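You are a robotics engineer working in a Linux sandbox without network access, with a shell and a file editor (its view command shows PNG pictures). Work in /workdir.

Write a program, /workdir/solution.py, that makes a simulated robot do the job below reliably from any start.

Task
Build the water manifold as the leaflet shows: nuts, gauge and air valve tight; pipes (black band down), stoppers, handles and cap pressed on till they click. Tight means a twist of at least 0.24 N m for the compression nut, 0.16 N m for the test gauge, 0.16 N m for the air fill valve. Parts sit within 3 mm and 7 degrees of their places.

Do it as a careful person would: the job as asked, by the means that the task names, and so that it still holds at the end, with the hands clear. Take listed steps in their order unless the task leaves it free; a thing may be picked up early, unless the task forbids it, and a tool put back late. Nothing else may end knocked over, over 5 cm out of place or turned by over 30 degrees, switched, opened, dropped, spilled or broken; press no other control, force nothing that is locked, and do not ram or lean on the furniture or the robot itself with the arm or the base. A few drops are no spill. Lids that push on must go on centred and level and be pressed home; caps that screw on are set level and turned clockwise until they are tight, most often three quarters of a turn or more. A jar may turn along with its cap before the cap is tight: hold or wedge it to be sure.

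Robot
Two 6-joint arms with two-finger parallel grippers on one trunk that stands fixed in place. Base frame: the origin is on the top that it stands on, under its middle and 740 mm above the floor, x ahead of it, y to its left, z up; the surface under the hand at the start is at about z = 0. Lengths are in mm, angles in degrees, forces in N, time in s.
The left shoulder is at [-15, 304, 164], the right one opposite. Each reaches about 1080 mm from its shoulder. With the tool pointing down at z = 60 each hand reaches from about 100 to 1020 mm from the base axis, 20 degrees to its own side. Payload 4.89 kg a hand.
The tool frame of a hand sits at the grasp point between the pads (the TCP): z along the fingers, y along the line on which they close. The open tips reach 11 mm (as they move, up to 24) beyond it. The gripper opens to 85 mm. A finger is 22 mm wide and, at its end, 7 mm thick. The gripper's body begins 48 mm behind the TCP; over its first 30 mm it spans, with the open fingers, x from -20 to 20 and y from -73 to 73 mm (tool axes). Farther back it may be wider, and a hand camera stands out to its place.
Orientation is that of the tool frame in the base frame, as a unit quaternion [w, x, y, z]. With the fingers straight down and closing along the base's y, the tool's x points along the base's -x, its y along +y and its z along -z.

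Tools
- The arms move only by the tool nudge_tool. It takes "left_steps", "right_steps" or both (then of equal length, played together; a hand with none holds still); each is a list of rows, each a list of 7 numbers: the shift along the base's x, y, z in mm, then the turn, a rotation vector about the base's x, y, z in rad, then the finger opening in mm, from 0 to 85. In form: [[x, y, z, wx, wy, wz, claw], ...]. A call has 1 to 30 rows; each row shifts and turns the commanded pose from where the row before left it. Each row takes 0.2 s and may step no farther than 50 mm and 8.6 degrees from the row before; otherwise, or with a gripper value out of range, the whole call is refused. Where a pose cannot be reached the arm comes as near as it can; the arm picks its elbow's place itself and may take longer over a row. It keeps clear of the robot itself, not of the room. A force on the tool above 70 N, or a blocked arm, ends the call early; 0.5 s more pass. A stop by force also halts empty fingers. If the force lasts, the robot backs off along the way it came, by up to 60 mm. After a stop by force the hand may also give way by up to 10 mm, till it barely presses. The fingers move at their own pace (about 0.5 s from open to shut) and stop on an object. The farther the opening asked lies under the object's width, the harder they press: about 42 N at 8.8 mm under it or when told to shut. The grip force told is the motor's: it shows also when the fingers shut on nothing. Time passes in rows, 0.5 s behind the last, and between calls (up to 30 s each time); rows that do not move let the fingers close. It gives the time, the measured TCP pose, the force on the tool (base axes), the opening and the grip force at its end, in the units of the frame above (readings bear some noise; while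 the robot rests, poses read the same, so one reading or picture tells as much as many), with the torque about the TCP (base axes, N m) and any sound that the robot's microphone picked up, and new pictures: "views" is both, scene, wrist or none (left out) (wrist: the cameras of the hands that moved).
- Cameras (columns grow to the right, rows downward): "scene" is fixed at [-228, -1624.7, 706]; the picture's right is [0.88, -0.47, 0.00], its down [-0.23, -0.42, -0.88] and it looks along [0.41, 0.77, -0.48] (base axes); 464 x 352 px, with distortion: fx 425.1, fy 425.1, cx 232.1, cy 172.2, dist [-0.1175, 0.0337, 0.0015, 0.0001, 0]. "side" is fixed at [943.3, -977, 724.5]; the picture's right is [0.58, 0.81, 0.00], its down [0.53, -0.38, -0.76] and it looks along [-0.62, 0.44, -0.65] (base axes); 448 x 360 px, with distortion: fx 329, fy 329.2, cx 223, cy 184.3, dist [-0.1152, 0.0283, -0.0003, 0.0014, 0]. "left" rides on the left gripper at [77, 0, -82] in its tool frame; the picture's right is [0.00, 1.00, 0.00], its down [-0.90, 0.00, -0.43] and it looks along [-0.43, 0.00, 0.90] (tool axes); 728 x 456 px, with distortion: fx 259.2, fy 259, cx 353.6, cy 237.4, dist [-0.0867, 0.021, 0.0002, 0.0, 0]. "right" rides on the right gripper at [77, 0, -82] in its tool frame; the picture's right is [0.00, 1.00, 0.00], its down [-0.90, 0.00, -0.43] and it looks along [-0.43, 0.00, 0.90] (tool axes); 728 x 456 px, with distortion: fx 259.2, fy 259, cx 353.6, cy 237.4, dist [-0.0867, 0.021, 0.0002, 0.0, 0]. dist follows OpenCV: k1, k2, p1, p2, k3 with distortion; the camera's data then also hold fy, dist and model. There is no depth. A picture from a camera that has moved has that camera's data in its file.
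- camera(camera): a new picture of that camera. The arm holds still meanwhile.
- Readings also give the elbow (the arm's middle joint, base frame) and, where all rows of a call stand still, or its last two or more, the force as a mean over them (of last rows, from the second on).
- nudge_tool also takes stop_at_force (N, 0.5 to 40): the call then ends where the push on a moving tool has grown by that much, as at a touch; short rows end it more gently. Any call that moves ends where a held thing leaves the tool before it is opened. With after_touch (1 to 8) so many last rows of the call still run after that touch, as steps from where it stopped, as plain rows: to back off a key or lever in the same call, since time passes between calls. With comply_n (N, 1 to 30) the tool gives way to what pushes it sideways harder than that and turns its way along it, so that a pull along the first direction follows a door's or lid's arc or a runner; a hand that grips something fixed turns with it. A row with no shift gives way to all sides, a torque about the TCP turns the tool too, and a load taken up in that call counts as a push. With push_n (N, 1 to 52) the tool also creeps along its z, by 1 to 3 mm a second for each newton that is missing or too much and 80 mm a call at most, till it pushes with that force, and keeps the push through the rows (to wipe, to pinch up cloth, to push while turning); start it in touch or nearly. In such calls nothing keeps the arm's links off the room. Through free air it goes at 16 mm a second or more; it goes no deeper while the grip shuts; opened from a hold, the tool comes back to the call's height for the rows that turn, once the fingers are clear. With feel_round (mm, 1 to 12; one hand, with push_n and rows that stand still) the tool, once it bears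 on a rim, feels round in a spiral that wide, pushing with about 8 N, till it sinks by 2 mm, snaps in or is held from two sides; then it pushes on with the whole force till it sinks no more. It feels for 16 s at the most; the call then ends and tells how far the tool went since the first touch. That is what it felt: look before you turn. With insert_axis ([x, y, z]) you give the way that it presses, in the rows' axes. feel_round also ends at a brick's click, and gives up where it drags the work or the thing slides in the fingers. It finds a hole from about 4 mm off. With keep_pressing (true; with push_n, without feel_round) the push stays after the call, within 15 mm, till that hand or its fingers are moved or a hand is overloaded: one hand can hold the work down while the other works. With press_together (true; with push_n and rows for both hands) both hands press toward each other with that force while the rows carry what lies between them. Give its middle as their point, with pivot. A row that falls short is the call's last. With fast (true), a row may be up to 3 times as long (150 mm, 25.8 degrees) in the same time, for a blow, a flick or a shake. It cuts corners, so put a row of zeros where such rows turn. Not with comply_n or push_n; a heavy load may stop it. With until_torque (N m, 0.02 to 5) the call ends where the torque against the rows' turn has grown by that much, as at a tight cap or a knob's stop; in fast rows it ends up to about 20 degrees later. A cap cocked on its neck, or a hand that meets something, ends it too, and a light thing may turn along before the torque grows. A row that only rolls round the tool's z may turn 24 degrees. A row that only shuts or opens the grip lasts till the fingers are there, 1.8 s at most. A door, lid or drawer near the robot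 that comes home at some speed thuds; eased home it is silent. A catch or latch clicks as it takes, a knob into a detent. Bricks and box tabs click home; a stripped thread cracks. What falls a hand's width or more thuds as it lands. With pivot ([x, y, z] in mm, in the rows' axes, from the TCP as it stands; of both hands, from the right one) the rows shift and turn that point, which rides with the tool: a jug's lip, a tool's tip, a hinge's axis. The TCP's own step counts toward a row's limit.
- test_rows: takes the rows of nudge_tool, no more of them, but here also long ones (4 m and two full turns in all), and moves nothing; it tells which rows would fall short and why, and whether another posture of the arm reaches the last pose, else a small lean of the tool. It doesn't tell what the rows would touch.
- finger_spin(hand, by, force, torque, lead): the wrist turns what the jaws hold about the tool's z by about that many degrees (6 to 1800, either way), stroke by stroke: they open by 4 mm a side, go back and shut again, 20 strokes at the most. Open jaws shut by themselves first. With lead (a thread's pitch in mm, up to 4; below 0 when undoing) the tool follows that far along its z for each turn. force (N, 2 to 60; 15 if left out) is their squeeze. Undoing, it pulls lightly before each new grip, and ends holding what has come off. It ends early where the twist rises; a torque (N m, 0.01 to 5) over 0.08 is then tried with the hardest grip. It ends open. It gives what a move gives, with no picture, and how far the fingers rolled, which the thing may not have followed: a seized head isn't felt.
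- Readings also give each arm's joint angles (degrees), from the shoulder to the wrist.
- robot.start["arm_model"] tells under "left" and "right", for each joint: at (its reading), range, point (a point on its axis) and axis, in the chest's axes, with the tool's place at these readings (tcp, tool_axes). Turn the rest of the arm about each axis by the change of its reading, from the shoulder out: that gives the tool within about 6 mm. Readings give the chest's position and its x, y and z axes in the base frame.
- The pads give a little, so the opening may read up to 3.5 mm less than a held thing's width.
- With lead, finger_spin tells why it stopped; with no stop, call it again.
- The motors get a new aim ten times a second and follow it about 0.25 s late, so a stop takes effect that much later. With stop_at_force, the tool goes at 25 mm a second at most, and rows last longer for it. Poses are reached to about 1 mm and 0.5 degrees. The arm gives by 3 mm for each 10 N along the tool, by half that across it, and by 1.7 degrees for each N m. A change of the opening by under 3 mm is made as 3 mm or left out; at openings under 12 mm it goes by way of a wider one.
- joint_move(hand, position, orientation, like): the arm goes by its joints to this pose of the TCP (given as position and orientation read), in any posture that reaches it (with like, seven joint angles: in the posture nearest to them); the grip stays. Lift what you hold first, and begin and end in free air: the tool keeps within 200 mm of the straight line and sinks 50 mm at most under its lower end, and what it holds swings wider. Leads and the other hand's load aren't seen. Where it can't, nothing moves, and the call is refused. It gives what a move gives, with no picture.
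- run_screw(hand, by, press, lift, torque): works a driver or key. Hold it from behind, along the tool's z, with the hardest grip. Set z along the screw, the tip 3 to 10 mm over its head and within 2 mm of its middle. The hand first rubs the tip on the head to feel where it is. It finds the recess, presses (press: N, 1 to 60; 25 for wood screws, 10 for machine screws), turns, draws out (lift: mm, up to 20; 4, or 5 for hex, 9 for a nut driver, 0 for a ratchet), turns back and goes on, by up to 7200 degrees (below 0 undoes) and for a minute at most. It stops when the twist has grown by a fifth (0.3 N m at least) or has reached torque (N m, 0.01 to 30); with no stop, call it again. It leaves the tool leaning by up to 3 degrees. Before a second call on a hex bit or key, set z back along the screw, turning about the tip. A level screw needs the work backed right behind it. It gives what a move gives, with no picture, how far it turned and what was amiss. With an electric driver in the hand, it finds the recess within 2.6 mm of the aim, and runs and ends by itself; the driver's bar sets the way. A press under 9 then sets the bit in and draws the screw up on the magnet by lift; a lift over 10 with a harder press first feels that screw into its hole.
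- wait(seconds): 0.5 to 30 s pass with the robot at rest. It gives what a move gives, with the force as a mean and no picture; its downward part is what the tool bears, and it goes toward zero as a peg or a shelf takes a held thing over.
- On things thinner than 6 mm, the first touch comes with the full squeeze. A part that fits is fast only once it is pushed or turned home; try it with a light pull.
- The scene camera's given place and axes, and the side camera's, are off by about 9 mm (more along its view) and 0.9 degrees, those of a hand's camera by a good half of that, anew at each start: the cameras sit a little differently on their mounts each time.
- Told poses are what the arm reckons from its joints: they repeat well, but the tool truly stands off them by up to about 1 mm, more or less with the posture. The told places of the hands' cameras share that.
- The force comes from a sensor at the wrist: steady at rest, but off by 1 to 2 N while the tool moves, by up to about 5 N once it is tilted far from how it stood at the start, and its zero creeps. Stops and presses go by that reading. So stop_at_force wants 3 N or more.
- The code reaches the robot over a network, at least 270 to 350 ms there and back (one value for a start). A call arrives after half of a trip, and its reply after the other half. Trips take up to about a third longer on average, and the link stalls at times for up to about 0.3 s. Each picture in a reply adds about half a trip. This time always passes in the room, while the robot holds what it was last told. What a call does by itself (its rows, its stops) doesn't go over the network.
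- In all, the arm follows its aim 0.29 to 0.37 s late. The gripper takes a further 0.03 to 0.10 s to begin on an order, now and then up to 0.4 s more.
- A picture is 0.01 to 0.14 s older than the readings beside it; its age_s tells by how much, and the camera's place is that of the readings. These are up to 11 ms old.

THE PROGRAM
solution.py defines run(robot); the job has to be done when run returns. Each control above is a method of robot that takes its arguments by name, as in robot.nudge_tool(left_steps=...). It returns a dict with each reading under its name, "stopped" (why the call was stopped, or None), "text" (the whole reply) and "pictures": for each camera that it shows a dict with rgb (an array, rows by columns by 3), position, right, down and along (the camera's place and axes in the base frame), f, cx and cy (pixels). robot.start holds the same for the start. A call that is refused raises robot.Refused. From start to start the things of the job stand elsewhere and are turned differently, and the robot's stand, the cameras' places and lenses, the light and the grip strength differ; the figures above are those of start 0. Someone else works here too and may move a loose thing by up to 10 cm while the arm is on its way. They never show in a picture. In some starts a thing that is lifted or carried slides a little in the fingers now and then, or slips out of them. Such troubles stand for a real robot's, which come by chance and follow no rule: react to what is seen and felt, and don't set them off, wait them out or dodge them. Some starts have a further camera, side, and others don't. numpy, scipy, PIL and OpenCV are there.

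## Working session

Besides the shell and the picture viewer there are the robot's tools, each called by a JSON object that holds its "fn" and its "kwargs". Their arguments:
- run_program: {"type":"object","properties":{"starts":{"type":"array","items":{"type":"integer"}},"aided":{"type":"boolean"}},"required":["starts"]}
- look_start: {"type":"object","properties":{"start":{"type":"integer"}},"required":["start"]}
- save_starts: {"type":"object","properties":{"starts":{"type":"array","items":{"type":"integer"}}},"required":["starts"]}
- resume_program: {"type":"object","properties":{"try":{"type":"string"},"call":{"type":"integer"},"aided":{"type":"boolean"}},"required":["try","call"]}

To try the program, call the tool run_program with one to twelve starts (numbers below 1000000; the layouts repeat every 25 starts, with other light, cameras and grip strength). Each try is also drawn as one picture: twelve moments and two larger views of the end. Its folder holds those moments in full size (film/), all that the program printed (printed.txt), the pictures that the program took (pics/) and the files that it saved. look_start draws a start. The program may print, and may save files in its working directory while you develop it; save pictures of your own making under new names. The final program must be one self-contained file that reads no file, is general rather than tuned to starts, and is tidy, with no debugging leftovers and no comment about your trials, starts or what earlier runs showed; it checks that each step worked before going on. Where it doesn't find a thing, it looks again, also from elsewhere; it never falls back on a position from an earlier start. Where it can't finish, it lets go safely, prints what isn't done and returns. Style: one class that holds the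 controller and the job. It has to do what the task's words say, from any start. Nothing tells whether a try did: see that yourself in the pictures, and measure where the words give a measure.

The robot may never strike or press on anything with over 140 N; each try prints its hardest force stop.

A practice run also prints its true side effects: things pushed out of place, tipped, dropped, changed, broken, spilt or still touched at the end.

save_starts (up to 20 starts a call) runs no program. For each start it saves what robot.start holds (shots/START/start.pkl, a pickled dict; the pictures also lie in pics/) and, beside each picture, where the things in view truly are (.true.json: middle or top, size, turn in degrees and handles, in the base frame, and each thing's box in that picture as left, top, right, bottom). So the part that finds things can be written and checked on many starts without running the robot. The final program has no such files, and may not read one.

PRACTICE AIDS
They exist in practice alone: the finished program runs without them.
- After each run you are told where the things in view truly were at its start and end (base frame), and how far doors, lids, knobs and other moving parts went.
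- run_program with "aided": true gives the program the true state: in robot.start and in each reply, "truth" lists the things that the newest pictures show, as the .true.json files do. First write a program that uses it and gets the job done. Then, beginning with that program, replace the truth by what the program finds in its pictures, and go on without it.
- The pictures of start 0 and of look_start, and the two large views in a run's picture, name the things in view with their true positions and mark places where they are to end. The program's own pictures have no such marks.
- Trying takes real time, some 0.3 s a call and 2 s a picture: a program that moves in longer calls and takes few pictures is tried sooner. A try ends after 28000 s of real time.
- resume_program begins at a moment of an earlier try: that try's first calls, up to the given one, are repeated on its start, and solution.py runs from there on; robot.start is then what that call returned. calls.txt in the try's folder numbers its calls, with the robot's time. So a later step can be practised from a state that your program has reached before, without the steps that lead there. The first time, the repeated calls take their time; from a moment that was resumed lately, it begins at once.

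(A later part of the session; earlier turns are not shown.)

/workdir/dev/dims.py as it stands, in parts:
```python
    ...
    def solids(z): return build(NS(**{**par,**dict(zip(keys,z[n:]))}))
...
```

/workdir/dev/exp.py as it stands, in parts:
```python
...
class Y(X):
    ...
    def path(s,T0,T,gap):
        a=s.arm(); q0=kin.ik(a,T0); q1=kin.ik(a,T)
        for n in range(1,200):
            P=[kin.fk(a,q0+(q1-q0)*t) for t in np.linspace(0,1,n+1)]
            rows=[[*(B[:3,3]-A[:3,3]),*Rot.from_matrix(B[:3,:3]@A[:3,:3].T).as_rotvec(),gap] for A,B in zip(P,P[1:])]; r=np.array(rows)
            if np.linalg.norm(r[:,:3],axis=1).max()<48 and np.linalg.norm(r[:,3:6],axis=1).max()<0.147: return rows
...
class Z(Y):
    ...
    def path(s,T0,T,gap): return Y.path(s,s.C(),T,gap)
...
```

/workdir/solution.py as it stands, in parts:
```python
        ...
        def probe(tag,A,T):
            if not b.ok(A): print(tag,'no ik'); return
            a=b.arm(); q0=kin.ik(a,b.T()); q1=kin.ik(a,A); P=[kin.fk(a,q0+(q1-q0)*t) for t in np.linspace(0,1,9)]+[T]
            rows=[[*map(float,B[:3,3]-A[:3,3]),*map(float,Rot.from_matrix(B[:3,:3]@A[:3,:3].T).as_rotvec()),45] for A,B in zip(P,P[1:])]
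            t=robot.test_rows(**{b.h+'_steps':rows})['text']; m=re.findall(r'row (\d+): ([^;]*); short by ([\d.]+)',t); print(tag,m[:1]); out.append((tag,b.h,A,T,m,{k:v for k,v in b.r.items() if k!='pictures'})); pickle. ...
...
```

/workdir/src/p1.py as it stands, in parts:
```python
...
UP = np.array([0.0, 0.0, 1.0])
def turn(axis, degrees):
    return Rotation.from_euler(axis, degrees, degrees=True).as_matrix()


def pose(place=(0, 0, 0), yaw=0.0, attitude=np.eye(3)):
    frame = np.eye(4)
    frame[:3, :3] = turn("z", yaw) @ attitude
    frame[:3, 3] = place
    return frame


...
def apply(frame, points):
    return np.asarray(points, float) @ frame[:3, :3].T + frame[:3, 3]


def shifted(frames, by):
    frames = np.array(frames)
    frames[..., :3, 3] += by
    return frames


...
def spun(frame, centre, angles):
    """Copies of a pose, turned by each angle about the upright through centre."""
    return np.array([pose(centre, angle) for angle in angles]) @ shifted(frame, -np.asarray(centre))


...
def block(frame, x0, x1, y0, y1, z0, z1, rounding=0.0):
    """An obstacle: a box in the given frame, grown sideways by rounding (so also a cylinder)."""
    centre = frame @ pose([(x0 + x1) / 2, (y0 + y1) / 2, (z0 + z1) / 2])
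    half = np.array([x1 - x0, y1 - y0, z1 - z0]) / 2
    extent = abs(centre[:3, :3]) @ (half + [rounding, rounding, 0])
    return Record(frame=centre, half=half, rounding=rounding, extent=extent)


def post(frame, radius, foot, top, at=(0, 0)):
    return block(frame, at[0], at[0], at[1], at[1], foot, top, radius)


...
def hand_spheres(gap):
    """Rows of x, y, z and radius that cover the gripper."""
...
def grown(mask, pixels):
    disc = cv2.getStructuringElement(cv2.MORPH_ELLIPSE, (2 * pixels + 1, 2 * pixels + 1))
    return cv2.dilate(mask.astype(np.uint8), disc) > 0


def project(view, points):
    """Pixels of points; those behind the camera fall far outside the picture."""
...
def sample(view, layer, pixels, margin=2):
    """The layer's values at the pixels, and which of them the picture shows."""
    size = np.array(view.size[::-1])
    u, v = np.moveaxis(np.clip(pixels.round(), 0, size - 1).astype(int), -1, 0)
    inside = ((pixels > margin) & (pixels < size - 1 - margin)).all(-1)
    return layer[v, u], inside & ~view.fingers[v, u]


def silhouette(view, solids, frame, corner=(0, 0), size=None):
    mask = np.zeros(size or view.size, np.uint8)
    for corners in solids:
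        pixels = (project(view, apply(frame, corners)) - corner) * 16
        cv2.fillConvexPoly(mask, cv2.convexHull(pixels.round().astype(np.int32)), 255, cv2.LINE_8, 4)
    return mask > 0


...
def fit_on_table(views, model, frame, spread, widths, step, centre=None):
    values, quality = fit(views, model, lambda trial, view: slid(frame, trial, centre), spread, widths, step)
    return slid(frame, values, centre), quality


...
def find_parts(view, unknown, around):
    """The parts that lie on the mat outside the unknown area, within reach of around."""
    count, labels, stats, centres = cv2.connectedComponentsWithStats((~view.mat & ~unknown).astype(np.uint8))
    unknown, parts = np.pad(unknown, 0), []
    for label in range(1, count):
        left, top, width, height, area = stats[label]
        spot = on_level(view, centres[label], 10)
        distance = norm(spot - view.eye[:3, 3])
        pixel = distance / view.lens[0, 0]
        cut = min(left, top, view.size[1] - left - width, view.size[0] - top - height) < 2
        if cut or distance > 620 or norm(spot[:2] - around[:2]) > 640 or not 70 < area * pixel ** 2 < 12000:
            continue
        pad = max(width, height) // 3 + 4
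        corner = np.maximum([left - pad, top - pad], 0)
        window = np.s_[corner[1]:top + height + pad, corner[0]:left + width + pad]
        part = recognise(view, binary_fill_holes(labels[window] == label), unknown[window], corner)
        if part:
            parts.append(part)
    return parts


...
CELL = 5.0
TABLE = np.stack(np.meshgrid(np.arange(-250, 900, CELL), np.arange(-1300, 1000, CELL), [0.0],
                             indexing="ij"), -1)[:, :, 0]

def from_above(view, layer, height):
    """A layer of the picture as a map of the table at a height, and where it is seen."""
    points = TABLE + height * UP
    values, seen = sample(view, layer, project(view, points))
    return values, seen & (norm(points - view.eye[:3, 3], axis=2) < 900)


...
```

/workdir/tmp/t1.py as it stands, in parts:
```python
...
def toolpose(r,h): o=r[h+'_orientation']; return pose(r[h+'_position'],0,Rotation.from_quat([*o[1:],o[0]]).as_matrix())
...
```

View /workdir/tmp/a.png

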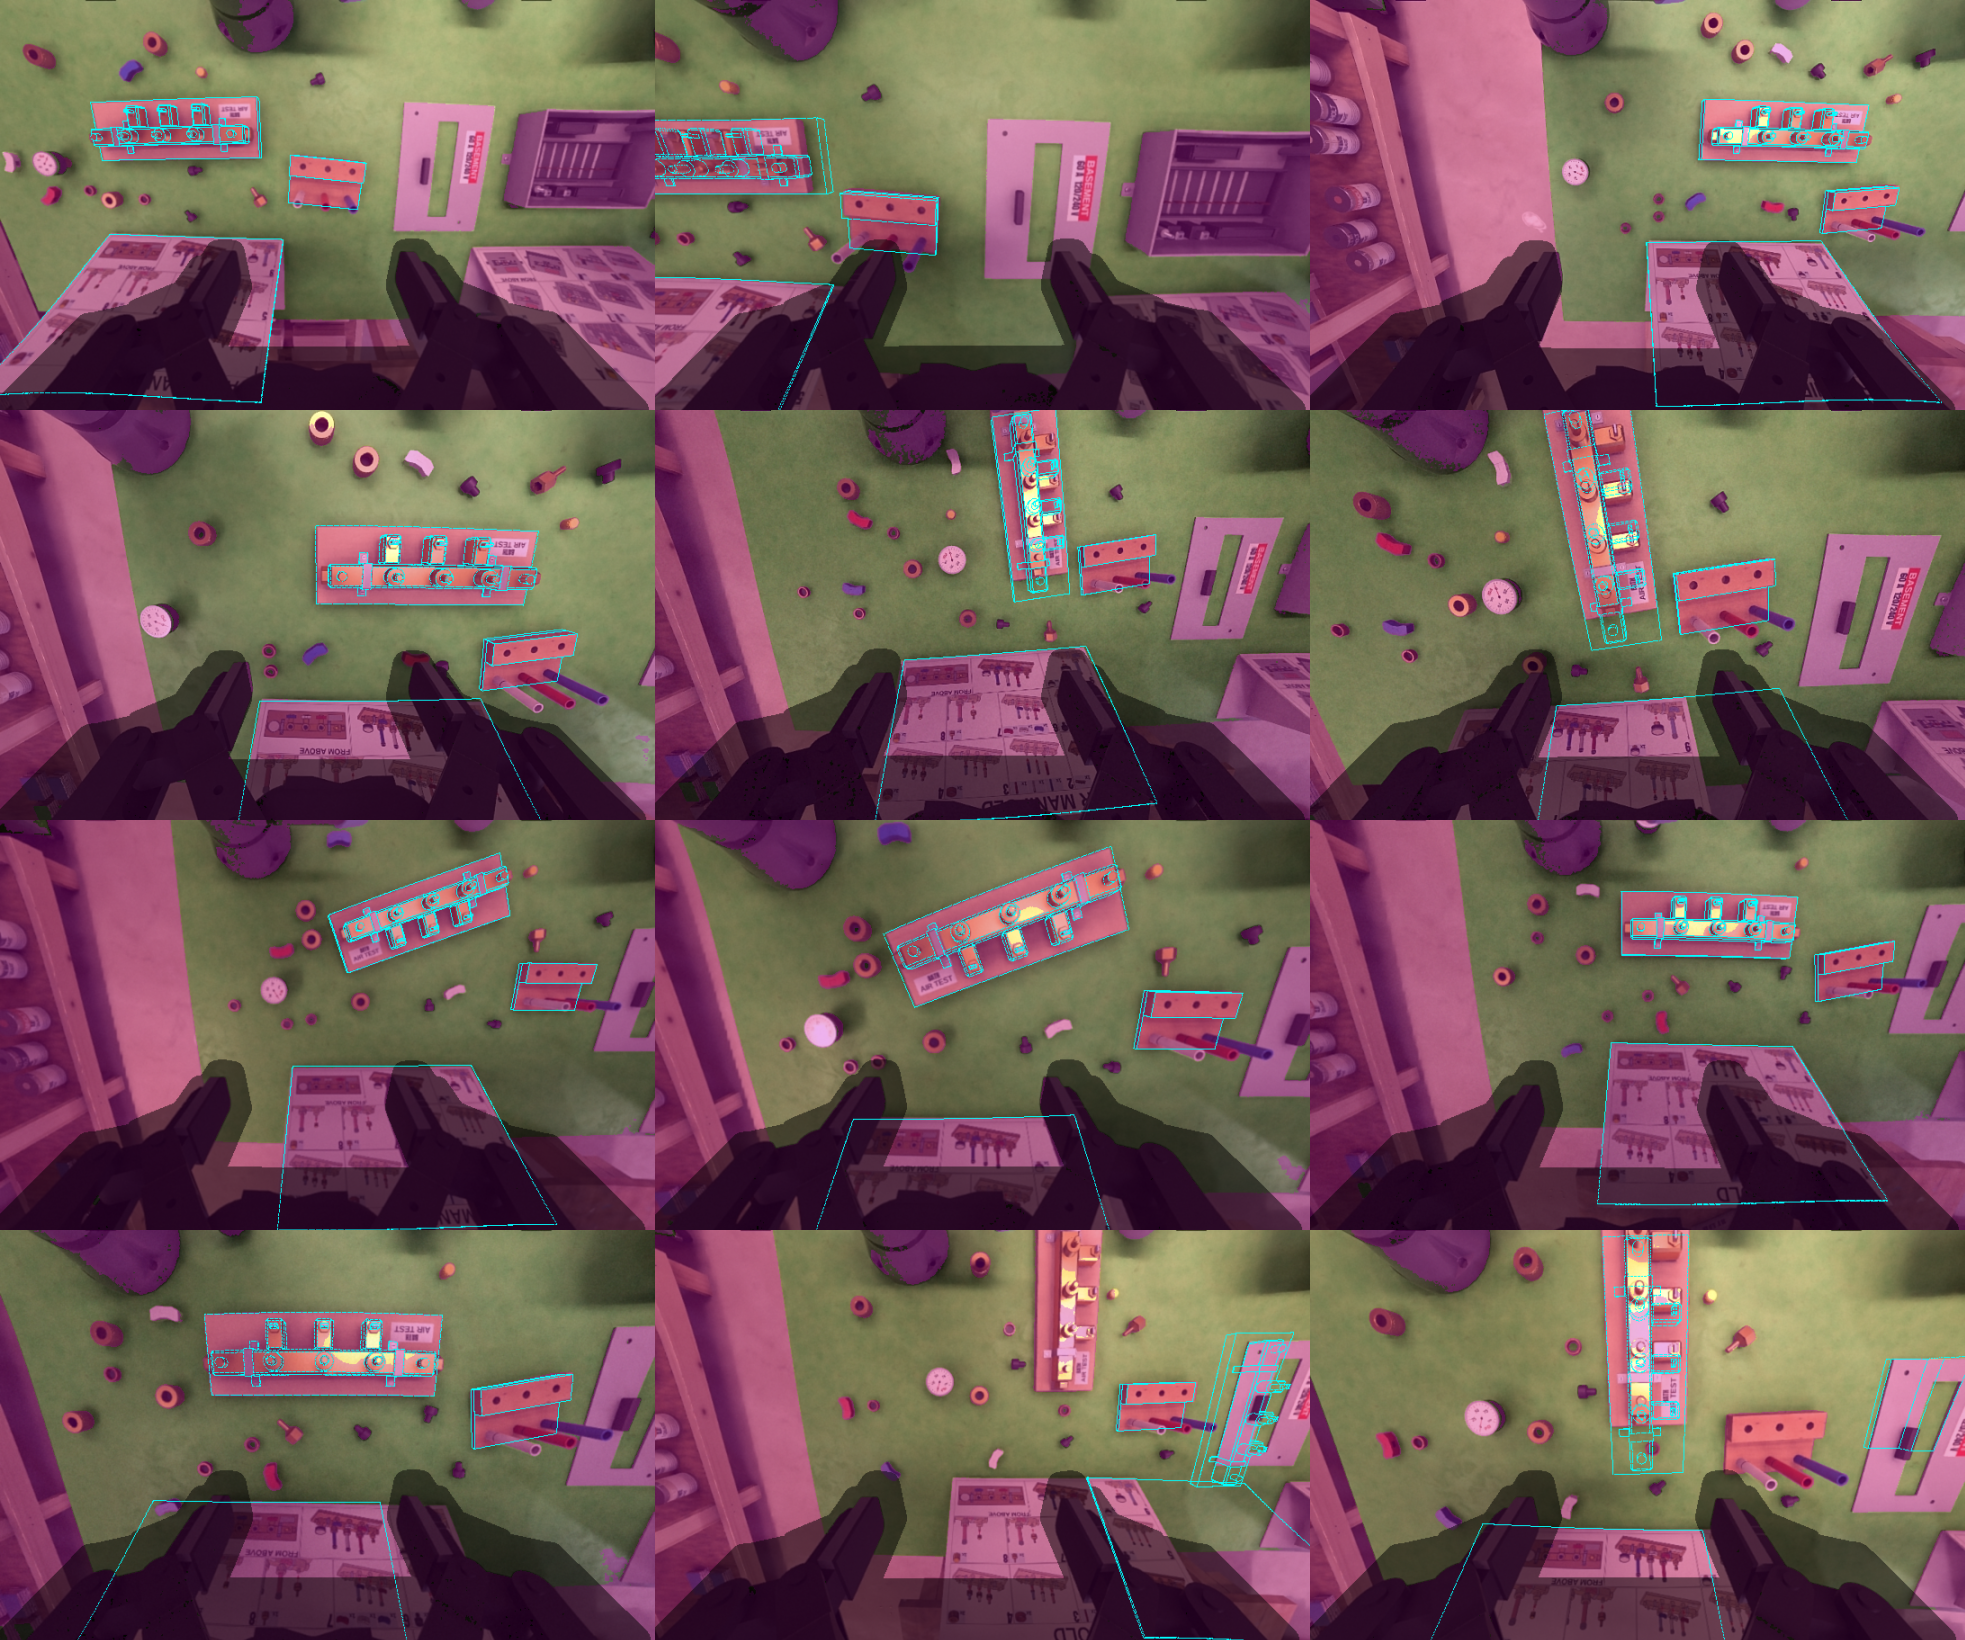

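```bash
cd /workdir/src; python3 - <<'E'
s=open('p1.py').read()
i=s.index('def from_above')
s=s[:i]+'''def from_above(view, layer, height=0.0):
    """A layer of the picture as a map of the table at a height, and where it is seen."""
    points = TABLE + height * UP
    values, seen = sample(view, layer, project(view, points))
    seen &= norm(points - view.eye[:3, 3], axis=2) < 900
    return values & seen, seen


def best_matches(layer, rectangles, yaws, count):
    """(score, pose) where a pattern of (x0, x1, y0, y1, weight) rectangles agrees with a map."""
    offsets = np.stack(np.meshgrid(*[np.arange(-48, 49) * CELL] * 2, indexing="ij"), -1)
    scores, matches = [], []
    for yaw in yaws:
        x, y = np.moveaxis(offsets @ turn("z", yaw)[:2, :2], -1, 0)
        pattern = sum(weight * ((x >= x0) & (x <= x1) & (y >= y0) & (y <= y1))
                      for x0, x1, y0, y1, weight in rectangles).astype(np.float32)
        scores.append(cv2.filter2D(layer.astype(np.float32), -1, pattern / abs(pattern).sum(),
                                   borderType=cv2.BORDER_CONSTANT))
    scores = np.array(scores)
    for _ in range(count):
        k, i, j = np.unravel_index(scores.argmax(), scores.shape)
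        matches.append((scores[k, i, j], pose(TABLE[i, j], yaws[k])))
        scores[:, max(i - 4, 0):i + 5, max(j - 4, 0):j + 5] = -1
    return matches


def bare_share(view, solids, frame):
    """How much of the place where these solids should be seen shows the bare mat."""
    inner = ~grown(~silhouette(view, solids, frame), 1) & ~view.fingers
    return (inner & view.mat & (view.tone[..., 2] < 0.25)).sum() / max(inner.sum(), 30)


def find_board(views, model):
    """(quality, pose) of the best fit of a model that has a wooden board for its foot."""
    (x0, y0, _), (x1, y1, _) = model.solids[0].min(0), model.solids[0].max(0)
    votes = 0
    for view in views:
        wood, seen = from_above(view, ~view.mat & (view.tone[..., 1] < 0.08), 15)
        votes = votes + 1.0 * wood - from_above(view, view.mat, 15)[0]
    pattern = [(x0 - 20, x1 + 20, y0 - 20, y1 + 20, -1.5), (x0, x1, y0, y1, 2.5)]
    fits = [(0.0, None)]
    for score, frame in best_matches(np.sign(votes), pattern, range(0, 180, 5), 3):
        for guess in spun(frame, apply(frame, [(x0 + x1) / 2, (y0 + y1) / 2, 0]), (0, 180)) if score > 0.45 else ():
            found, quality = fit_on_table(views, model, guess, (8, 8, 4), (8, 6, 4, 3, 2, 1.5), 5)
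            bare = max(bare_share(view, model.solids[:1], found) for view in views)
            fits.append((quality - 2 * bare - max(0, 0.7 - score), found))
    return max(fits, key=lambda found: found[0])


def find_easel(bare, seen, behind):
    """(score, pose) of the foot of the easel that stands behind a place, facing the robot."""
    near = (abs(TABLE[..., 1] - behind[1]) < 420) & (TABLE[..., 0] > behind[0] + 100)
    pattern = [(-25, 60, -240, 240, -1), (0, 60, -210, 210, 1), (0, 30, -210, 210, 1)]
    return best_matches((seen - 2.0 * bare) * near, pattern, np.arange(-24, 25, 1.5), 1)[0]


# ---------------------------------------------------------------- the arms

JOINT_RANGE = np.array([[-165, -90, 12, -60, 15, -170], [165, 107, 158, 222, 165, 170]])


def arm_geometry(start, name):
    """Link lengths from the robot's arm model; the left arm is the right one mirrored."""
    model, chest = start["arm_model"][name], np.array(start["chest position"])
    points, axes = np.array(model["point"]) + chest, np.array(model["axis"])
    side = np.sign(-points[0, 1])
    lateral = axes[1] * side
    return Record(name=name, base=points[0], mirror=np.array([1, side, 1]),
                  upper=norm(np.cross(points[3] - points[1], lateral)),
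                  fore=norm(np.cross(points[4] - points[3], lateral)),
                  offset=(points[5] - points[0]) @ lateral,
                  wrist=(points[5] - points[6]) @ axes[5] * side,
                  hand=(model["tcp"] + chest - points[5]) @ np.array(model["tool_axes"])[2])


def dot(a, b):
    return np.sum(a * b, -1)


def joints_for(arm, tools):
    """The six joint angles for each tool pose, with the elbow up; NaN where there are none."""
    x, z = tools[..., :3, 0] * arm.mirror, tools[..., :3, 2] * arm.mirror
    wrist = (tools[..., :3, 3] - arm.base) * arm.mirror - arm.hand * z
    with np.errstate(invalid="ignore", divide="ignore"):
        pan = np.arctan2(wrist[..., 1], wrist[..., 0]) - np.arcsin(arm.offset / norm(wrist[..., :2], axis=-1))
        outward = np.stack([np.cos(pan), np.sin(pan), 0 * pan], -1)
        lateral = np.cross(UP, outward)
        link = np.cross(z, lateral)
        link /= norm(link, axis=-1, keepdims=True)
        out, rise = dot(wrist - arm.wrist * link, outward), wrist[..., 2] - arm.wrist * link[..., 2]
        elbow = np.arccos((out ** 2 + rise ** 2 - arm.upper ** 2 - arm.fore ** 2) / (2 * arm.upper * arm.fore))
        lift = np.arctan2(out, rise) - np.arctan2(arm.fore * np.sin(elbow), arm.upper + arm.fore * np.cos(elbow))
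        return np.degrees(np.stack([pan, lift, elbow, lift + elbow + np.arctan2(link[..., 2], dot(link, outward)),
                                    np.arccos(dot(z, lateral)),
                                    np.arctan2(dot(np.cross(x, link), z), -dot(link, x))], -1))


def posture(arm, joints):
    """Tool poses for rows of joint angles, with the links as (from, to, radius) capsules."""
    pan, lift, elbow, bend, swing, roll = np.radians(joints).T[..., None]
    outward = np.hstack([np.cos(pan), np.sin(pan), 0 * pan])
    lateral = np.cross(UP, outward)

    def way(angle):
        return outward * np.sin(angle) + UP * np.cos(angle)

    link = way(lift + elbow - bend + np.pi / 2)
    z = lateral * np.cos(swing) + np.cross(lateral, link) * np.sin(swing)
    x = (-link * np.cos(roll) - np.cross(z, link) * np.sin(roll)) * arm.mirror
    crook = arm.upper * way(lift)
    end = crook + arm.fore * way(lift + elbow)
    knob = end + arm.offset * lateral
    wrist = knob + arm.wrist * link
    links = [(0 * lateral, 150 * lateral, 62), (138 * lateral, crook + 138 * lateral, 50),
             (crook + 150 * lateral, crook, 58), (crook + 7 * lateral, end + 7 * lateral, 42),
             (end - 15 * lateral, knob, 46), (knob - 25 * link, wrist, 46), (wrist - 25 * z, wrist + 70 * z, 46)]
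    tools = np.tile(np.eye(4), (len(joints), 1, 1))
    tools[:, :3] = np.stack([x, np.cross(z * arm.mirror, x), z * arm.mirror,
                             arm.base + (wrist + arm.hand * z) * arm.mirror], -1)
    return tools, [(arm.base + a * arm.mirror, arm.base + b * arm.mirror, radius) for a, b, radius in links]


def beads(links):
    """Spheres along capsules: centres for each posture, and radii."""
    centres, radii = [], []
    for a, b, radius in links:
        for share in np.linspace(0, 1, int(norm(b[0] - a[0]) / 30) + 2):
            centres.append(a + share * (b - a))
            radii.append(radius)
    return np.stack(centres, 1), np.array(radii)


def capsule_distance(centres, radii, a, b, radius):
    """For each posture, the least distance of its spheres from a capsule."""
    a, along = np.reshape(a, (-1, 1, 3)), np.reshape(np.subtract(b, a), (-1, 1, 3))
    share = np.clip(dot(centres - a, along) / dot(along, along), 0, 1)
    return (norm(centres - a - share[..., None] * along, axis=-1) - radii).min(1) - radius


FAR = 30.0


def block_distance(centres, radii, blocks):
    """For each posture, the least distance of its spheres from the blocks, up to FAR."""
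    least = np.full(len(centres), FAR)
    low, high = (centres - radii[:, None]).min(1) - FAR, (centres + radii[:, None]).max(1) + FAR
    for item in blocks:
        centre = item.frame[:3, 3]
        near = np.flatnonzero(((low < centre + item.extent) & (high > centre - item.extent)).all(1))
        posture_of, sphere = np.nonzero(centres[near, :, 2] - radii < centre[2] + item.extent[2] + FAR)
        if len(sphere):
            beyond = abs((centres[near[posture_of], sphere] - centre) @ item.frame[:3, :3]) - item.half
            side = norm(beyond[:, :2].clip(0), axis=1) + beyond[:, :2].max(1).clip(None, 0) - item.rounding
            top = beyond[:, 2]
            distance = np.hypot(side.clip(0), top.clip(0)) + np.maximum(side, top).clip(None, 0)
            np.minimum.at(least, near[posture_of], distance - radii[sphere])
    return least
'''
s=s.replace("        wood, seen = from_above(view, ~view.mat & (view.tone[..., 1] < 0.08), 15)\n","        wood = from_above(view, ~view.mat & (view.tone[..., 1] < 0.08), 15)[0]\n")
s=s.replace("    unknown, parts = np.pad(unknown, 0), []\n","    parts = []\n")
open('p1.py','w').write(s)
E
cat > ../tmp/t2.py <<'E'
import sys,pickle,time; sys.path[:0]=['/workdir','/workdir/src','/workdir/tmp']; from p1 import *; from t1 import toolpose
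st=pickle.load(open('shots/1/start.pkl','rb')); arms={h:arm_geometry(st,h) for h in('left','right')}; print(arms['right'])
for h in arms:
    q=joints_for(arms[h],toolpose(st,h)[None]); print(q.round(1),st[h+'_joint angles'],abs(posture(arms[h],q)[0][0]-toolpose(st,h)).max())
HS=hand_spheres(45); print(len(HS))
def dist(h,T,r):
    a=arms[h]; q=joints_for(a,T[None]); _,L=posture(a,q); C=(T[:3,:3]@HS[:,:3].T).T[None]+T[:3,3]; R=HS[:,3]
    c2,r2=beads(L[4:]); CC=np.concatenate([C,c2],1); RR=np.r_[R,r2]
    o=arms['left' if h=='right' else 'right']; _,Lo=posture(o,joints_for(o,toolpose(r,o.name)[None]))
    c3,r3=beads(L); CA=np.concatenate([C,c3],1); RA=np.r_[R,r3]
    base=lambda b:[post(pose(b*[1,1,0]),75,0,30),post(pose(b*[1,1,0]),62,0,225)]
    d=dict(base=block_distance(CC,RR,base(a.base)),sh=capsule_distance(CC,RR,*L[0]),up=capsule_distance(CC,RR,*L[1]),fore=capsule_distance(C,R,*L[3]),
      foot=block_distance(CA,RA,[post(pose(),50,0,105)]),brk=block_distance(CA,RA,[block(pose(),-90,70,-25,25,75,105)]),pole=capsule_distance(CA,RA,[-5,0,80],[-150,0,700],25),
      oth=np.min([capsule_distance(CA,RA,*l) for l in Lo+[(o.base*[1,1,0],o.base,70)]],0))
    return {k:int(v[0]) for k,v in d.items() if v[0]<(30 if k!='oth' else 150)},q[0].round()
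for tag,h,A,T,m,r in pickle.load(open('runs/009_start1/probe.pkl','rb')):
    if m:
        u=T[:3,3]-A[:3,3]; S=shifted(T,-u/norm(u)*float(m[0][2]))
        print(tag,m[0][0],m[0][1][-14:],m[0][2],*dist(h,S,r))
    else: print(tag,'free',*dist(h,T,r))
E
cd ..; python3 tmp/t2.py 2>&1 | sed -E "s/['(),]//g; s/\. +/ /g" | cut -c1-140
```

```text
namespacename=right base=array[  60 -420 164.1] mirror=array[1 1 1.] upper=np.float64425.0073649915825 fore=np.float64392.02432673917093 off
[[-13.3   7.5  91 98.6  90 -13.2]] [-13.3 7.5 0.0 90.9 98.5 90.0 -13.2] 1.1102230246251565e-16
[[15.8  6.9 91.5 98.4 90 15.8]] [15.8 6.9 0.0 91.4 98.4 90.0 15.9] 1.1368683772161603e-13
698
mast 30 0 9 e robots body 108.0 {foot: 6 brk: 5 pole: -3} [ 65 9 134 143 90 65.]
mast 30 90 9 e robots body 109.0 {foot: -8 brk: -12 pole: 22} [ 65 9 134 143 90 -25.]
mast 30 150 9 e robots body 75.0 {foot: -5 brk: -14 pole: 6} [ 69 8 135 143 90 -81.]
mastside 30 8 e robots body 6.0 {foot: -48 brk: -14 pole: -24} [ 75 8 135 143 90 -15.]
mast 100 0 9 e robots body 91.0 {foot: 26 brk: 10 pole: -3} [ 67 -1 130 129 90 67.]
mast 100 90 9 e robots body 84.0 {foot: -2 brk: -12 pole: 14} [ 68 -1 130 129 90 -22.]
mast 100 150 9 e robots body 49.0 {foot: -18 brk: -11 pole: -1} [ 73 -1 130 129 90 -77.]
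mastside 100 9 e robots body 44.0 {foot: -16 brk: 7 pole: -6} [ 74 -7 136 128 90 -16.]
mast 200 0 9 e robots body 67.0 {pole: -4 oth: 139} [ 70 -9 120 111 90 70.]
mast 200 90 9 e robots body 61.0 {pole: 14 oth: 139} [ 71 -9 120 111 90 -19.]
mast 200 150 9 e robots body 25.0 {pole: -1 oth: 142} [ 76 -9 120 111 90 -74.]
mastside 200 9 e robots body 35.0 {pole: -2} [ 74 -14 124 110 90 -16.]
mast 300 0 9 e robots body 44.0 {pole: -4 oth: 118} [ 74 -12 108 95 90 74.]
mast 300 90 9 e robots body 36.0 {pole: 13 oth: 119} [ 75 -12 108 95 90 -15.]
mast 300 150 free {pole: -3 oth: 126} [ 80 -12 107 96 90 -70.]
mastside 300 9 e robots body 27.0 {pole: 9 oth: 146} [ 74 -16 111 94 90 -16.]
lean 20 30 0 9 e robots body 70.0 {foot: -24 brk: -15 pole: 5} [ 73 18 137 164 119 70.]
lean 20 30 80 9 e robots body 74.0 {foot: 18 brk: 27 pole: -6 oth: 110} [ 75 25 124 157 119 73.]
lean 20 30 160 9 e robots body 61.0 {pole: -7 oth: 45} [ 79 32 110 148 119 77.]
lean 20 45 0 9 e robots body 125.0 {foot: 18 brk: 3 pole: -1} [ 72 28 137 182 132 66.]
lean 20 45 80 9 e robots body 141.0 {foot: 5 brk: 6 pole: -4 oth: 117} [ 73 32 124 172 133 67.]
lean 20 45 160 9 e robots body 122.0 {foot: 13 brk: 15 pole: -8 oth: 50} [ 78 37 110 160 134 73.]
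lean 20 60 0 9 e robots body 183.0 {foot: -22 brk: -27 pole: 0} [ 70 42 134 207 144 53.]
lean 20 60 80 9 e robots body 232.0 {foot: -11 brk: -33 pole: 18 oth: 122} [ 67 45 120 199 143 50.]
lean 20 60 160 9 e robots body 192.0 {foot: -23 brk: -20 pole: 5 oth: 51} [ 74 47 108 180 147 61.]
lean 70 30 0 9 e robots body 52.0 {foot: -13 brk: -13 pole: -2} [ 75 10 135 152 119 73.]
lean 70 30 80 9 e robots body 59.0 {foot: 17 brk: 29 pole: -6 oth: 98} [ 77 18 122 148 119 75.]
lean 70 30 160 9 e robots body 48.0 {pole: -6 oth: 25} [ 80 26 109 141 119 78.]
lean 70 45 0 9 e robots body 113.0 {foot: 8 brk: -10 pole: -1} [ 74 18 136 170 133 68.]
lean 70 45 80 9 e robots body 125.0 {pole: -5 oth: 98} [ 75 25 123 163 133 69.]
lean 70 45 160 9 e robots body 108.0 {pole: -7 oth: 20} [ 79 31 110 152 134 75.]
lean 70 60 0 9 e robots body 169.0 {foot: 8 brk: 16 pole: -1} [ 71 32 135 196 145 56.]
lean 70 60 80 9 e robots body 186.0 {foot: -17 brk: -17 pole: -6 oth: 113} [ 73 36 123 186 146 58.]
lean 70 60 160 9 e robots body 174.0 {foot: -6 brk: -1 pole: 2 oth: 41} [ 76 40 110 172 147 64.]
lean 170 30 0 9 e robots body 28.0 {pole: -3} [ 79 -3 127 131 119 77.]
lean 170 30 80 9 e robots body 28.0 {pole: -6 oth: 97} [ 81 8 116 129 120 79.]
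lean 170 30 160 9  the other arm 129.0 {oth: 8} [ 72 18 103 132 118 69.]
lean 170 45 0 9 e robots body 89.0 {pole: -2} [ 77 2 131 146 134 72.]
lean 170 45 80 9 e robots body 92.0 {pole: -6 oth: 98} [ 79 12 119 142 134 75.]
lean 170 45 160 9  the other arm 150.0 {oth: 22} [ 75 22 106 143 133 69.]
lean 170 60 0 9 e robots body 145.0 {pole: -1} [ 75 13 134 171 147 61.]
lean 170 60 80 9 e robots body 162.0 {pole: 0 oth: 100} [ 75 21 122 166 147 62.]
lean 170 60 160 9 e robots body 189.0 {oth: 34} [ 75 29 108 161 147 61.]
own 30 -45 1 9 e robots body 97.0 {sh: 13 up: 25} [-20 -15 153 108 92 -3.]
own 30 -20 1 9 e robots body 61.0 {base: 29 sh: 0 up: 27} [-13 -19 156 108 100 -18.]
own 30 0 1 9 e robots body 42.0 {base: 14 sh: -4} [ -5 -23 158 110 106 -30.]
own 30 0 -1 9 e robots body 36.0 {base: 20 sh: 25 up: 29} [ -6 -24 159 109 106 149.]
own 30 20 1 9 e robots body 42.0 {base: 10 sh: 5 up: 25} [  5 -23 159 113 110 -39.]
own 30 20 -1 9 e robots body 43.0 {base: 19 up: 26} [  5 -23 159 114 110 141.]
own 30 45 1 9 e robots body 67.0 {base: 18 up: 23} [ 17 -19 159 122 114 -52.]
own 30 45 -1 9 e robots body 68.0 {base: 19 up: 23} [ 17 -19 159 122 114 128.]
own 40 -45 1 9 e robots body 71.0 {sh: 10 up: 23} [-24 -8 151 103 95 -6.]
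own 40 -20 1 9 e robots body 30.0 {base: 7 sh: -4} [-15 -12 155 105 104 -18.]
own 40 0 1 9 e robots body 16.0 {base: 2 sh: -6} [ -4 -14 157 107 110 -25.]
own 40 0 -1 9 e robots body 16.0 {base: 2 sh: 29} [ -4 -14 157 107 110 155.]
own 40 20 1 9 e robots body 33.0 {base: 11 sh: 17} [ 10 -11 155 111 113 -30.]
own 40 20 -1 9 e robots body 33.0 {base: 11} [ 10 -11 155 111 113 150.]
own 40 45 1 9 e robots body 55.0 {base: 22} [ 25 -9 156 118 119 -41.]
own 40 45 -1 9 e robots body 55.0 {base: 22} [ 25 -9 156 118 119 139.]
own 50 -45 1 9 e robots body 48.0 {base: 15 sh: 14 up: 29} [-27 -0 150 100 98 -7.]
own 50 -20 1 9 e robots body 24.0 {base: 2 sh: 15} [-13 -1 151 102 106 -14.]
own 50 0 1 9 e robots body 10.0 {base: -2 sh: 12} [ -0 -2 153 104 111 -19.]
own 50 0 -1 9 e robots body 10.0 {base: -2} [ -0 -2 153 104 111 161.]
own 50 20 1 9 e robots body 25.0 {base: 4} [ 14 -0 151 106 115 -23.]
own 50 20 -1 9 e robots body 25.0 {base: 4} [ 14 -0 151 106 115 157.]
own 50 45 1 9 e robots body 49.0 {base: 17} [ 30 1 151 112 122 -31.]
own 50 45 -1 9 e robots body 49.0 {base: 17} [ 30 1 151 112 122 149.]
own 60 -45 1 9 e robots body 40.0 {base: 8} [-28 10 146 97 99 -5.]
own 60 -20 1 9 e robots body 16.0 {base: -3} [-12 9 147 98 107 -10.]
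own 60 0 1 free {base: -10 sh: 27} [  1 8 150 101 113 -14.]
own 60 20 1 9 e robots body 16.0 {base: -3} [ 17 10 148 102 117 -17.]
own 60 20 -1 9 e robots body 16.0 {base: -3} [ 17 10 148 102 117 163.]
own 60 45 1 9 e robots body 39.0 {base: 8} [ 34 10 148 105 123 -22.]
own 60 45 -1 9 e robots body 40.0 {base: 9} [ 33 11 148 105 123 158.]
other 0 1 9  the other arm 170.0 {oth: 10} [ 68 31 101 132 90 168.]
other2 0 1 9  the other arm 218.0 {oth: 6} [ 60 47 71 118 90 120.]
other 0 -1 9  the other arm 131.0 {oth: 18} [ 70 34 95 129 90 -10.]
other2 0 -1 9  the other arm 197.0 {oth: 4} [ 61 48 70 118 90 -59.]
other 20 1 9  the other arm 123.0 {oth: 14} [ 69 31 110 161 86 170.]
other2 20 1 9  the other arm 194.0 {oth: 4} [ 56 43 84 136 72 117.]
other 20 -1 9  the other arm 60.0 {oth: 14} [ 73 37 100 157 88 -6.]
other2 20 -1 9  the other arm 162.0 {oth: 6} [ 58 44 83 137 72 -60.]
other 40 1 9  the other arm 39.0 {foot: -6 brk: -6 pole: 22 oth: 0} [ 74 41 109 190 86 175.]
other2 40 1 9  the other arm 154.0 {oth: -3} [ 53 45 93 156 54 119.]
other 40 -1 9 e robots body 29.0 {foot: -2 brk: 0 pole: 25 oth: 14} [ 74 42 107 189 86 -4.]
other2 40 -1 9  the other arm 123.0 {oth: 8} [ 56 45 92 158 55 -58.]
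```

```bash
cd /workdir; cat > tmp/t3.py <<'E'
import sys,pickle,time; sys.path[:0]=['/workdir','/workdir/src','/workdir/tmp']; from p1 import *; from t1 import toolpose
from scipy.optimize import least_squares
st=pickle.load(open('shots/1/start.pkl','rb')); a=arm_geometry(st,'right')
P=pickle.load(open('runs/008_start151/probe.pkl','rb')); print([type(x) for x in P[0]],P[0][:4],P[0][5], [str(p[5])[:60] for p in P[::12]])
data=[]
for tag,h,A,T,m,r in pickle.load(open('runs/009_start1/probe.pkl','rb')):
    if tag[0]=='own' and m:
        u=T[:3,3]-A[:3,3]; data.append((tag,shifted(T,-u/norm(u)*float(m[0][2]))))
HS=hand_spheres(45)
def D(x,T):
    _,L=posture(a,joints_for(a,T[None]))
    G=np.array([[0,0,z,r] for z,r in zip((0,-30,-60,-90,-120,-160),x)]); S=np.vstack([G,HS]); C=apply(T,S[:,:3])[None]; R=S[:,3]
    b=pose(a.base*[1,1,0])
    return min(block_distance(C,R,[post(b,75,0,30),post(b,62,0,225)])[0],capsule_distance(C,R,*L[0])[0],capsule_distance(C,R,*L[1])[0])
r=least_squares(lambda x:np.r_[[D(x,T) for _,T in data],0.05*(x-45)],[30,45,55,55,55,55],diff_step=0.02); print(r.x.round(),[(t[1:],int(d)) for (t,_),d in zip(data,r.fun)])
E
python3 tmp/t3.py
```

```text
[<class 'int'>, <class 'int'>, <class 'int'>, <class 'int'>, <class 'numpy.ndarray'>, <class 'str'>] (105, 30, -30, 1) right hand would fall short: row 8, 9 (row 8: the arm would meet the robot's body; short by 30.0 mm and 4.0 degrees; no clear posture reaches the last pose from here) ['right hand would fall short: row 8, 9 (row 8: the arm would ', 'right hand would fall short: row 9 (row 9: the arm would mee', 'every row is in reach', 'every row is in reach', 'right hand would fall short: row 8, 9 (row 8: the arm would ', 'every row is in reach', 'every row is in reach', 'every row is in reach', 'every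 row is in reach', 'every row is in reach']
[30. 45. 45. 45. 45. 45.] [((30, -45, 1), 13), ((30, -20, 1), 0), ((30, 0, 1), -4), ((30, 0, -1), 9), ((30, 20, 1), 5), ((30, 20, -1), 16), ((30, 45, 1), 30), ((30, 45, -1), 30), ((40, -45, 1), 10), ((40, -20, 1), -4), ((40, 0, 1), -7), ((40, 0, -1), -7), ((40, 20, 1), 8), ((40, 20, -1), 8), ((40, 45, 1), 22), ((40, 45, -1), 22), ((50, -45, 1), 14), ((50, -20, 1), 1), ((50, 0, 1), -11), ((50, 0, -1), -11), ((50, 20, 1), 2), ((50, 20, -1), 2), ((50, 45, 1), 17), ((50, 45, -1), 17), ((60, -45, 1), 8), ((60, -20, 1), -4), ((60, 20, 1), -4), ((60, 20, -1), -4), ((60, 45, 1), 8), ((60, 45, -1), 9)]
```

```bash
cd /workdir; cat > tmp/t3.py <<'E'
import sys,pickle,time,re; sys.path[:0]=['/workdir','/workdir/src','/workdir/tmp']; from p1 import *; from t1 import toolpose
from scipy.optimize import least_squares
st=pickle.load(open('shots/1/start.pkl','rb')); a=arm_geometry(st,'right')
data=[]
for tag,h,A,T,m,r in pickle.load(open('runs/009_start1/probe.pkl','rb')):
    if tag[0]=='own' and m:
        u=T[:3,3]-A[:3,3]; data.append((tag,shifted(T,-u/norm(u)*float(m[0][2]))))
def D(S,T):
    _,L=posture(a,joints_for(a,T[None])); C=apply(T,S[:,:3])[None]; R=S[:,3]
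    b=pose(a.base*[1,1,0])
    return block_distance(C,R,[post(b,75,0,30),post(b,62,0,225)])[0],capsule_distance(C,R,*L[0])[0],capsule_distance(C,R,*L[1])[0],capsule_distance(C,R,a.base*[1,1,0],a.base,0)[0]
S=hand_spheres(85)
for t,T in data: print(t[1:],np.round(D(S,T)).astype(int).tolist(),end=' ')
print()
P=pickle.load(open('runs/008_start151/probe.pkl','rb'))
for p in P:
    if not np.isnan(joints_for(a,p[4][None])).any():
        d=min(D(S,p[4])[:3]); ok='every' in p[5]
        if (ok and d<12) or (not ok and d>-5): print(p[:4],int(d),ok,'' if ok else p[5][30:110],joints_for(a,p[4]).round())
E
python3 tmp/t3.py
```

```text
(30, -45, 1) [30, 13, 25, 130] (30, -20, 1) [29, 0, 28, 91] (30, 0, 1) [14, -5, 47, 76] (30, 0, -1) [30, 26, 48, 108] (30, 20, 1) [11, 6, 52, 73] (30, 20, -1) [25, 39, 53, 100] (30, 45, 1) [28, 40, 69, 100] (30, 45, -1) [29, 53, 70, 104] (40, -45, 1) [30, 11, 24, 107] (40, -20, 1) [14, -5, 31, 84] (40, 0, 1) [12, -6, 49, 74] (40, 0, -1) [16, 30, 57, 91] (40, 20, 1) [18, 18, 71, 87] (40, 20, -1) [18, 51, 71, 93] (40, 45, 1) [18, 43, 83, 93] (40, 45, -1) [18, 66, 83, 93] (50, -45, 1) [13, 15, 30, 88] (50, -20, 1) [11, 16, 45, 86] (50, 0, 1) [13, 13, 57, 88] (50, 0, -1) [13, 47, 74, 88] (50, 20, 1) [13, 32, 82, 88] (50, 20, -1) [13, 64, 86, 88] (50, 45, 1) [14, 55, 100, 89] (50, 45, -1) [14, 80, 100, 89] (60, -45, 1) [7, 34, 48, 82] (60, -20, 1) [6, 34, 59, 81] (60, 20, 1) [7, 47, 89, 82] (60, 20, -1) [7, 76, 95, 82] (60, 45, 1) [7, 66, 110, 82] (60, 45, -1) [8, 87, 110, 83] 
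(105, 30, -30, -1) 8 False ow 8, 9 (row 8: the arm would meet the robot's body; short by 33.0 mm and 21.0 d [-24. -28. 159. 103. 101. 160.]
(105, 30, 0, -1) 25 False ow 8, 9 (row 8: the arm would meet the robot's body; short by 14.0 mm and 7.0 de [ -6. -25. 159. 109. 107. 149.]
(105, 45, -30, 1) 5 False ow 8, 9 (row 8: the arm would meet the robot's body; short by 20.0 mm and 4.0 de [-19.  -6. 152. 103. 102. -13.]
(105, 45, 0, 1) 24 False ow 9 (row 9: the arm would meet the robot's body; short by 167.0 mm and 0.0 degr [  1.  -4. 151. 106. 109. -20.]
(105, 45, 30, 1) 12 False ow 9 (row 9: the arm would meet the robot's body; short by 178.0 mm and 0.0 degr [ 19.  -5. 154. 111. 117. -30.]
(125, 30, -30, -1) 26 False ow 8, 9 (row 8: the arm would meet the robot's body; short by 15.0 mm and 9.0 de [-20. -22. 157. 106.  99. 164.]
(125, 30, 0, 1) 7 False ow 9 (row 9: the arm would meet the robot's body; short by 170.0 mm and 0.0 degr [ -3. -19. 156. 111. 105. -28.]
(125, 30, 0, -1) 30 False ow 9 (row 9: the arm would meet the robot's body; short by 171.0 mm and 0.0 degr [ -3. -19. 156. 111. 105. 152.]
(125, 30, 30, 1) 22 False ow 9 (row 9: the arm would meet the robot's body; short by 120.0 mm and 0.0 degr [ 11. -20. 159. 117. 112. -44.]
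(125, 30, 30, -1) 27 False ow 9 (row 9: the arm would meet the robot's body; short by 123.0 mm and 0.0 degr [ 11. -20. 159. 117. 112. 136.]
(125, 45, -30, 1) 24 False ow 9 (row 9: the arm would meet the robot's body; short by 178.0 mm and 0.0 degr [-16.  -3. 149. 103. 100. -10.]
(125, 45, 60, 1) 8 False ow 9 (row 9: the arm would meet the robot's body; short by 73.0 mm and 0.0 degre [ 35.  -5. 157. 121. 125. -44.]
(150, 30, -30, 1) 10 True  [-15. -16. 154. 109.  97. -12.]
(150, 45, -60, 1) 12 False ow 9 (row 9: the arm would meet the robot's body; short by 171.0 mm and 0.0 degr [-32.  -4. 150. 101.  91.  -1.]
(180, 15, -30, 1) 6 False ow 9 (row 9: the arm would meet the robot's body; short by 72.0 mm and 0.0 degre [-13. -27. 158. 117.  93. -11.]
(180, 15, 30, -1) 30 False ow 9 (row 9: the arm would meet the robot's body; short by 4.0 mm and 0.0 degree [  3. -25. 159. 126. 102. 125.]
(180, 30, -90, -1) 0 False ow 8, 9 (row 8: the arm would meet the robot's body; short by 25.0 mm and 18.0 d [ -44.  -30.  160.  101.   82. -165.]
(180, 30, -60, 1) 8 False ow 9 (row 9: the arm would meet the robot's body; short by 54.0 mm and 0.0 degre [-26. -16. 154. 108.  87.   5.]
(220, 15, -90, 1) 26 False ow 9 (row 9: the arm would meet the robot's body; short by 10.0 mm and 0.0 degre [-24. -30. 160. 118.  81.  36.]
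(220, 15, -90, -1) 30 False ow 9 (row 9: the arm would meet the robot's body; short by 10.0 mm and 0.0 degre [ -24.  -30.  160.  118.   81. -144.]
(220, 30, -90, 1) 18 False ow 9 (row 9: the arm would meet the robot's body; short by 177.0 mm and 1.0 degr [-34. -19. 156. 110.  77.  25.]
(220, 30, -90, -1) 30 False ow 9 (row 9: the arm would meet the robot's body; short by 177.0 mm and 1.0 degr [ -34.  -19.  156.  110.   77. -155.]
(220, 45, -90, 1) 25 False ow 8, 9 (row 8: the arm would meet the robot's body; short by 4.0 mm and 2.0 deg [-39.  -5. 151. 104.  74.  16.]
```

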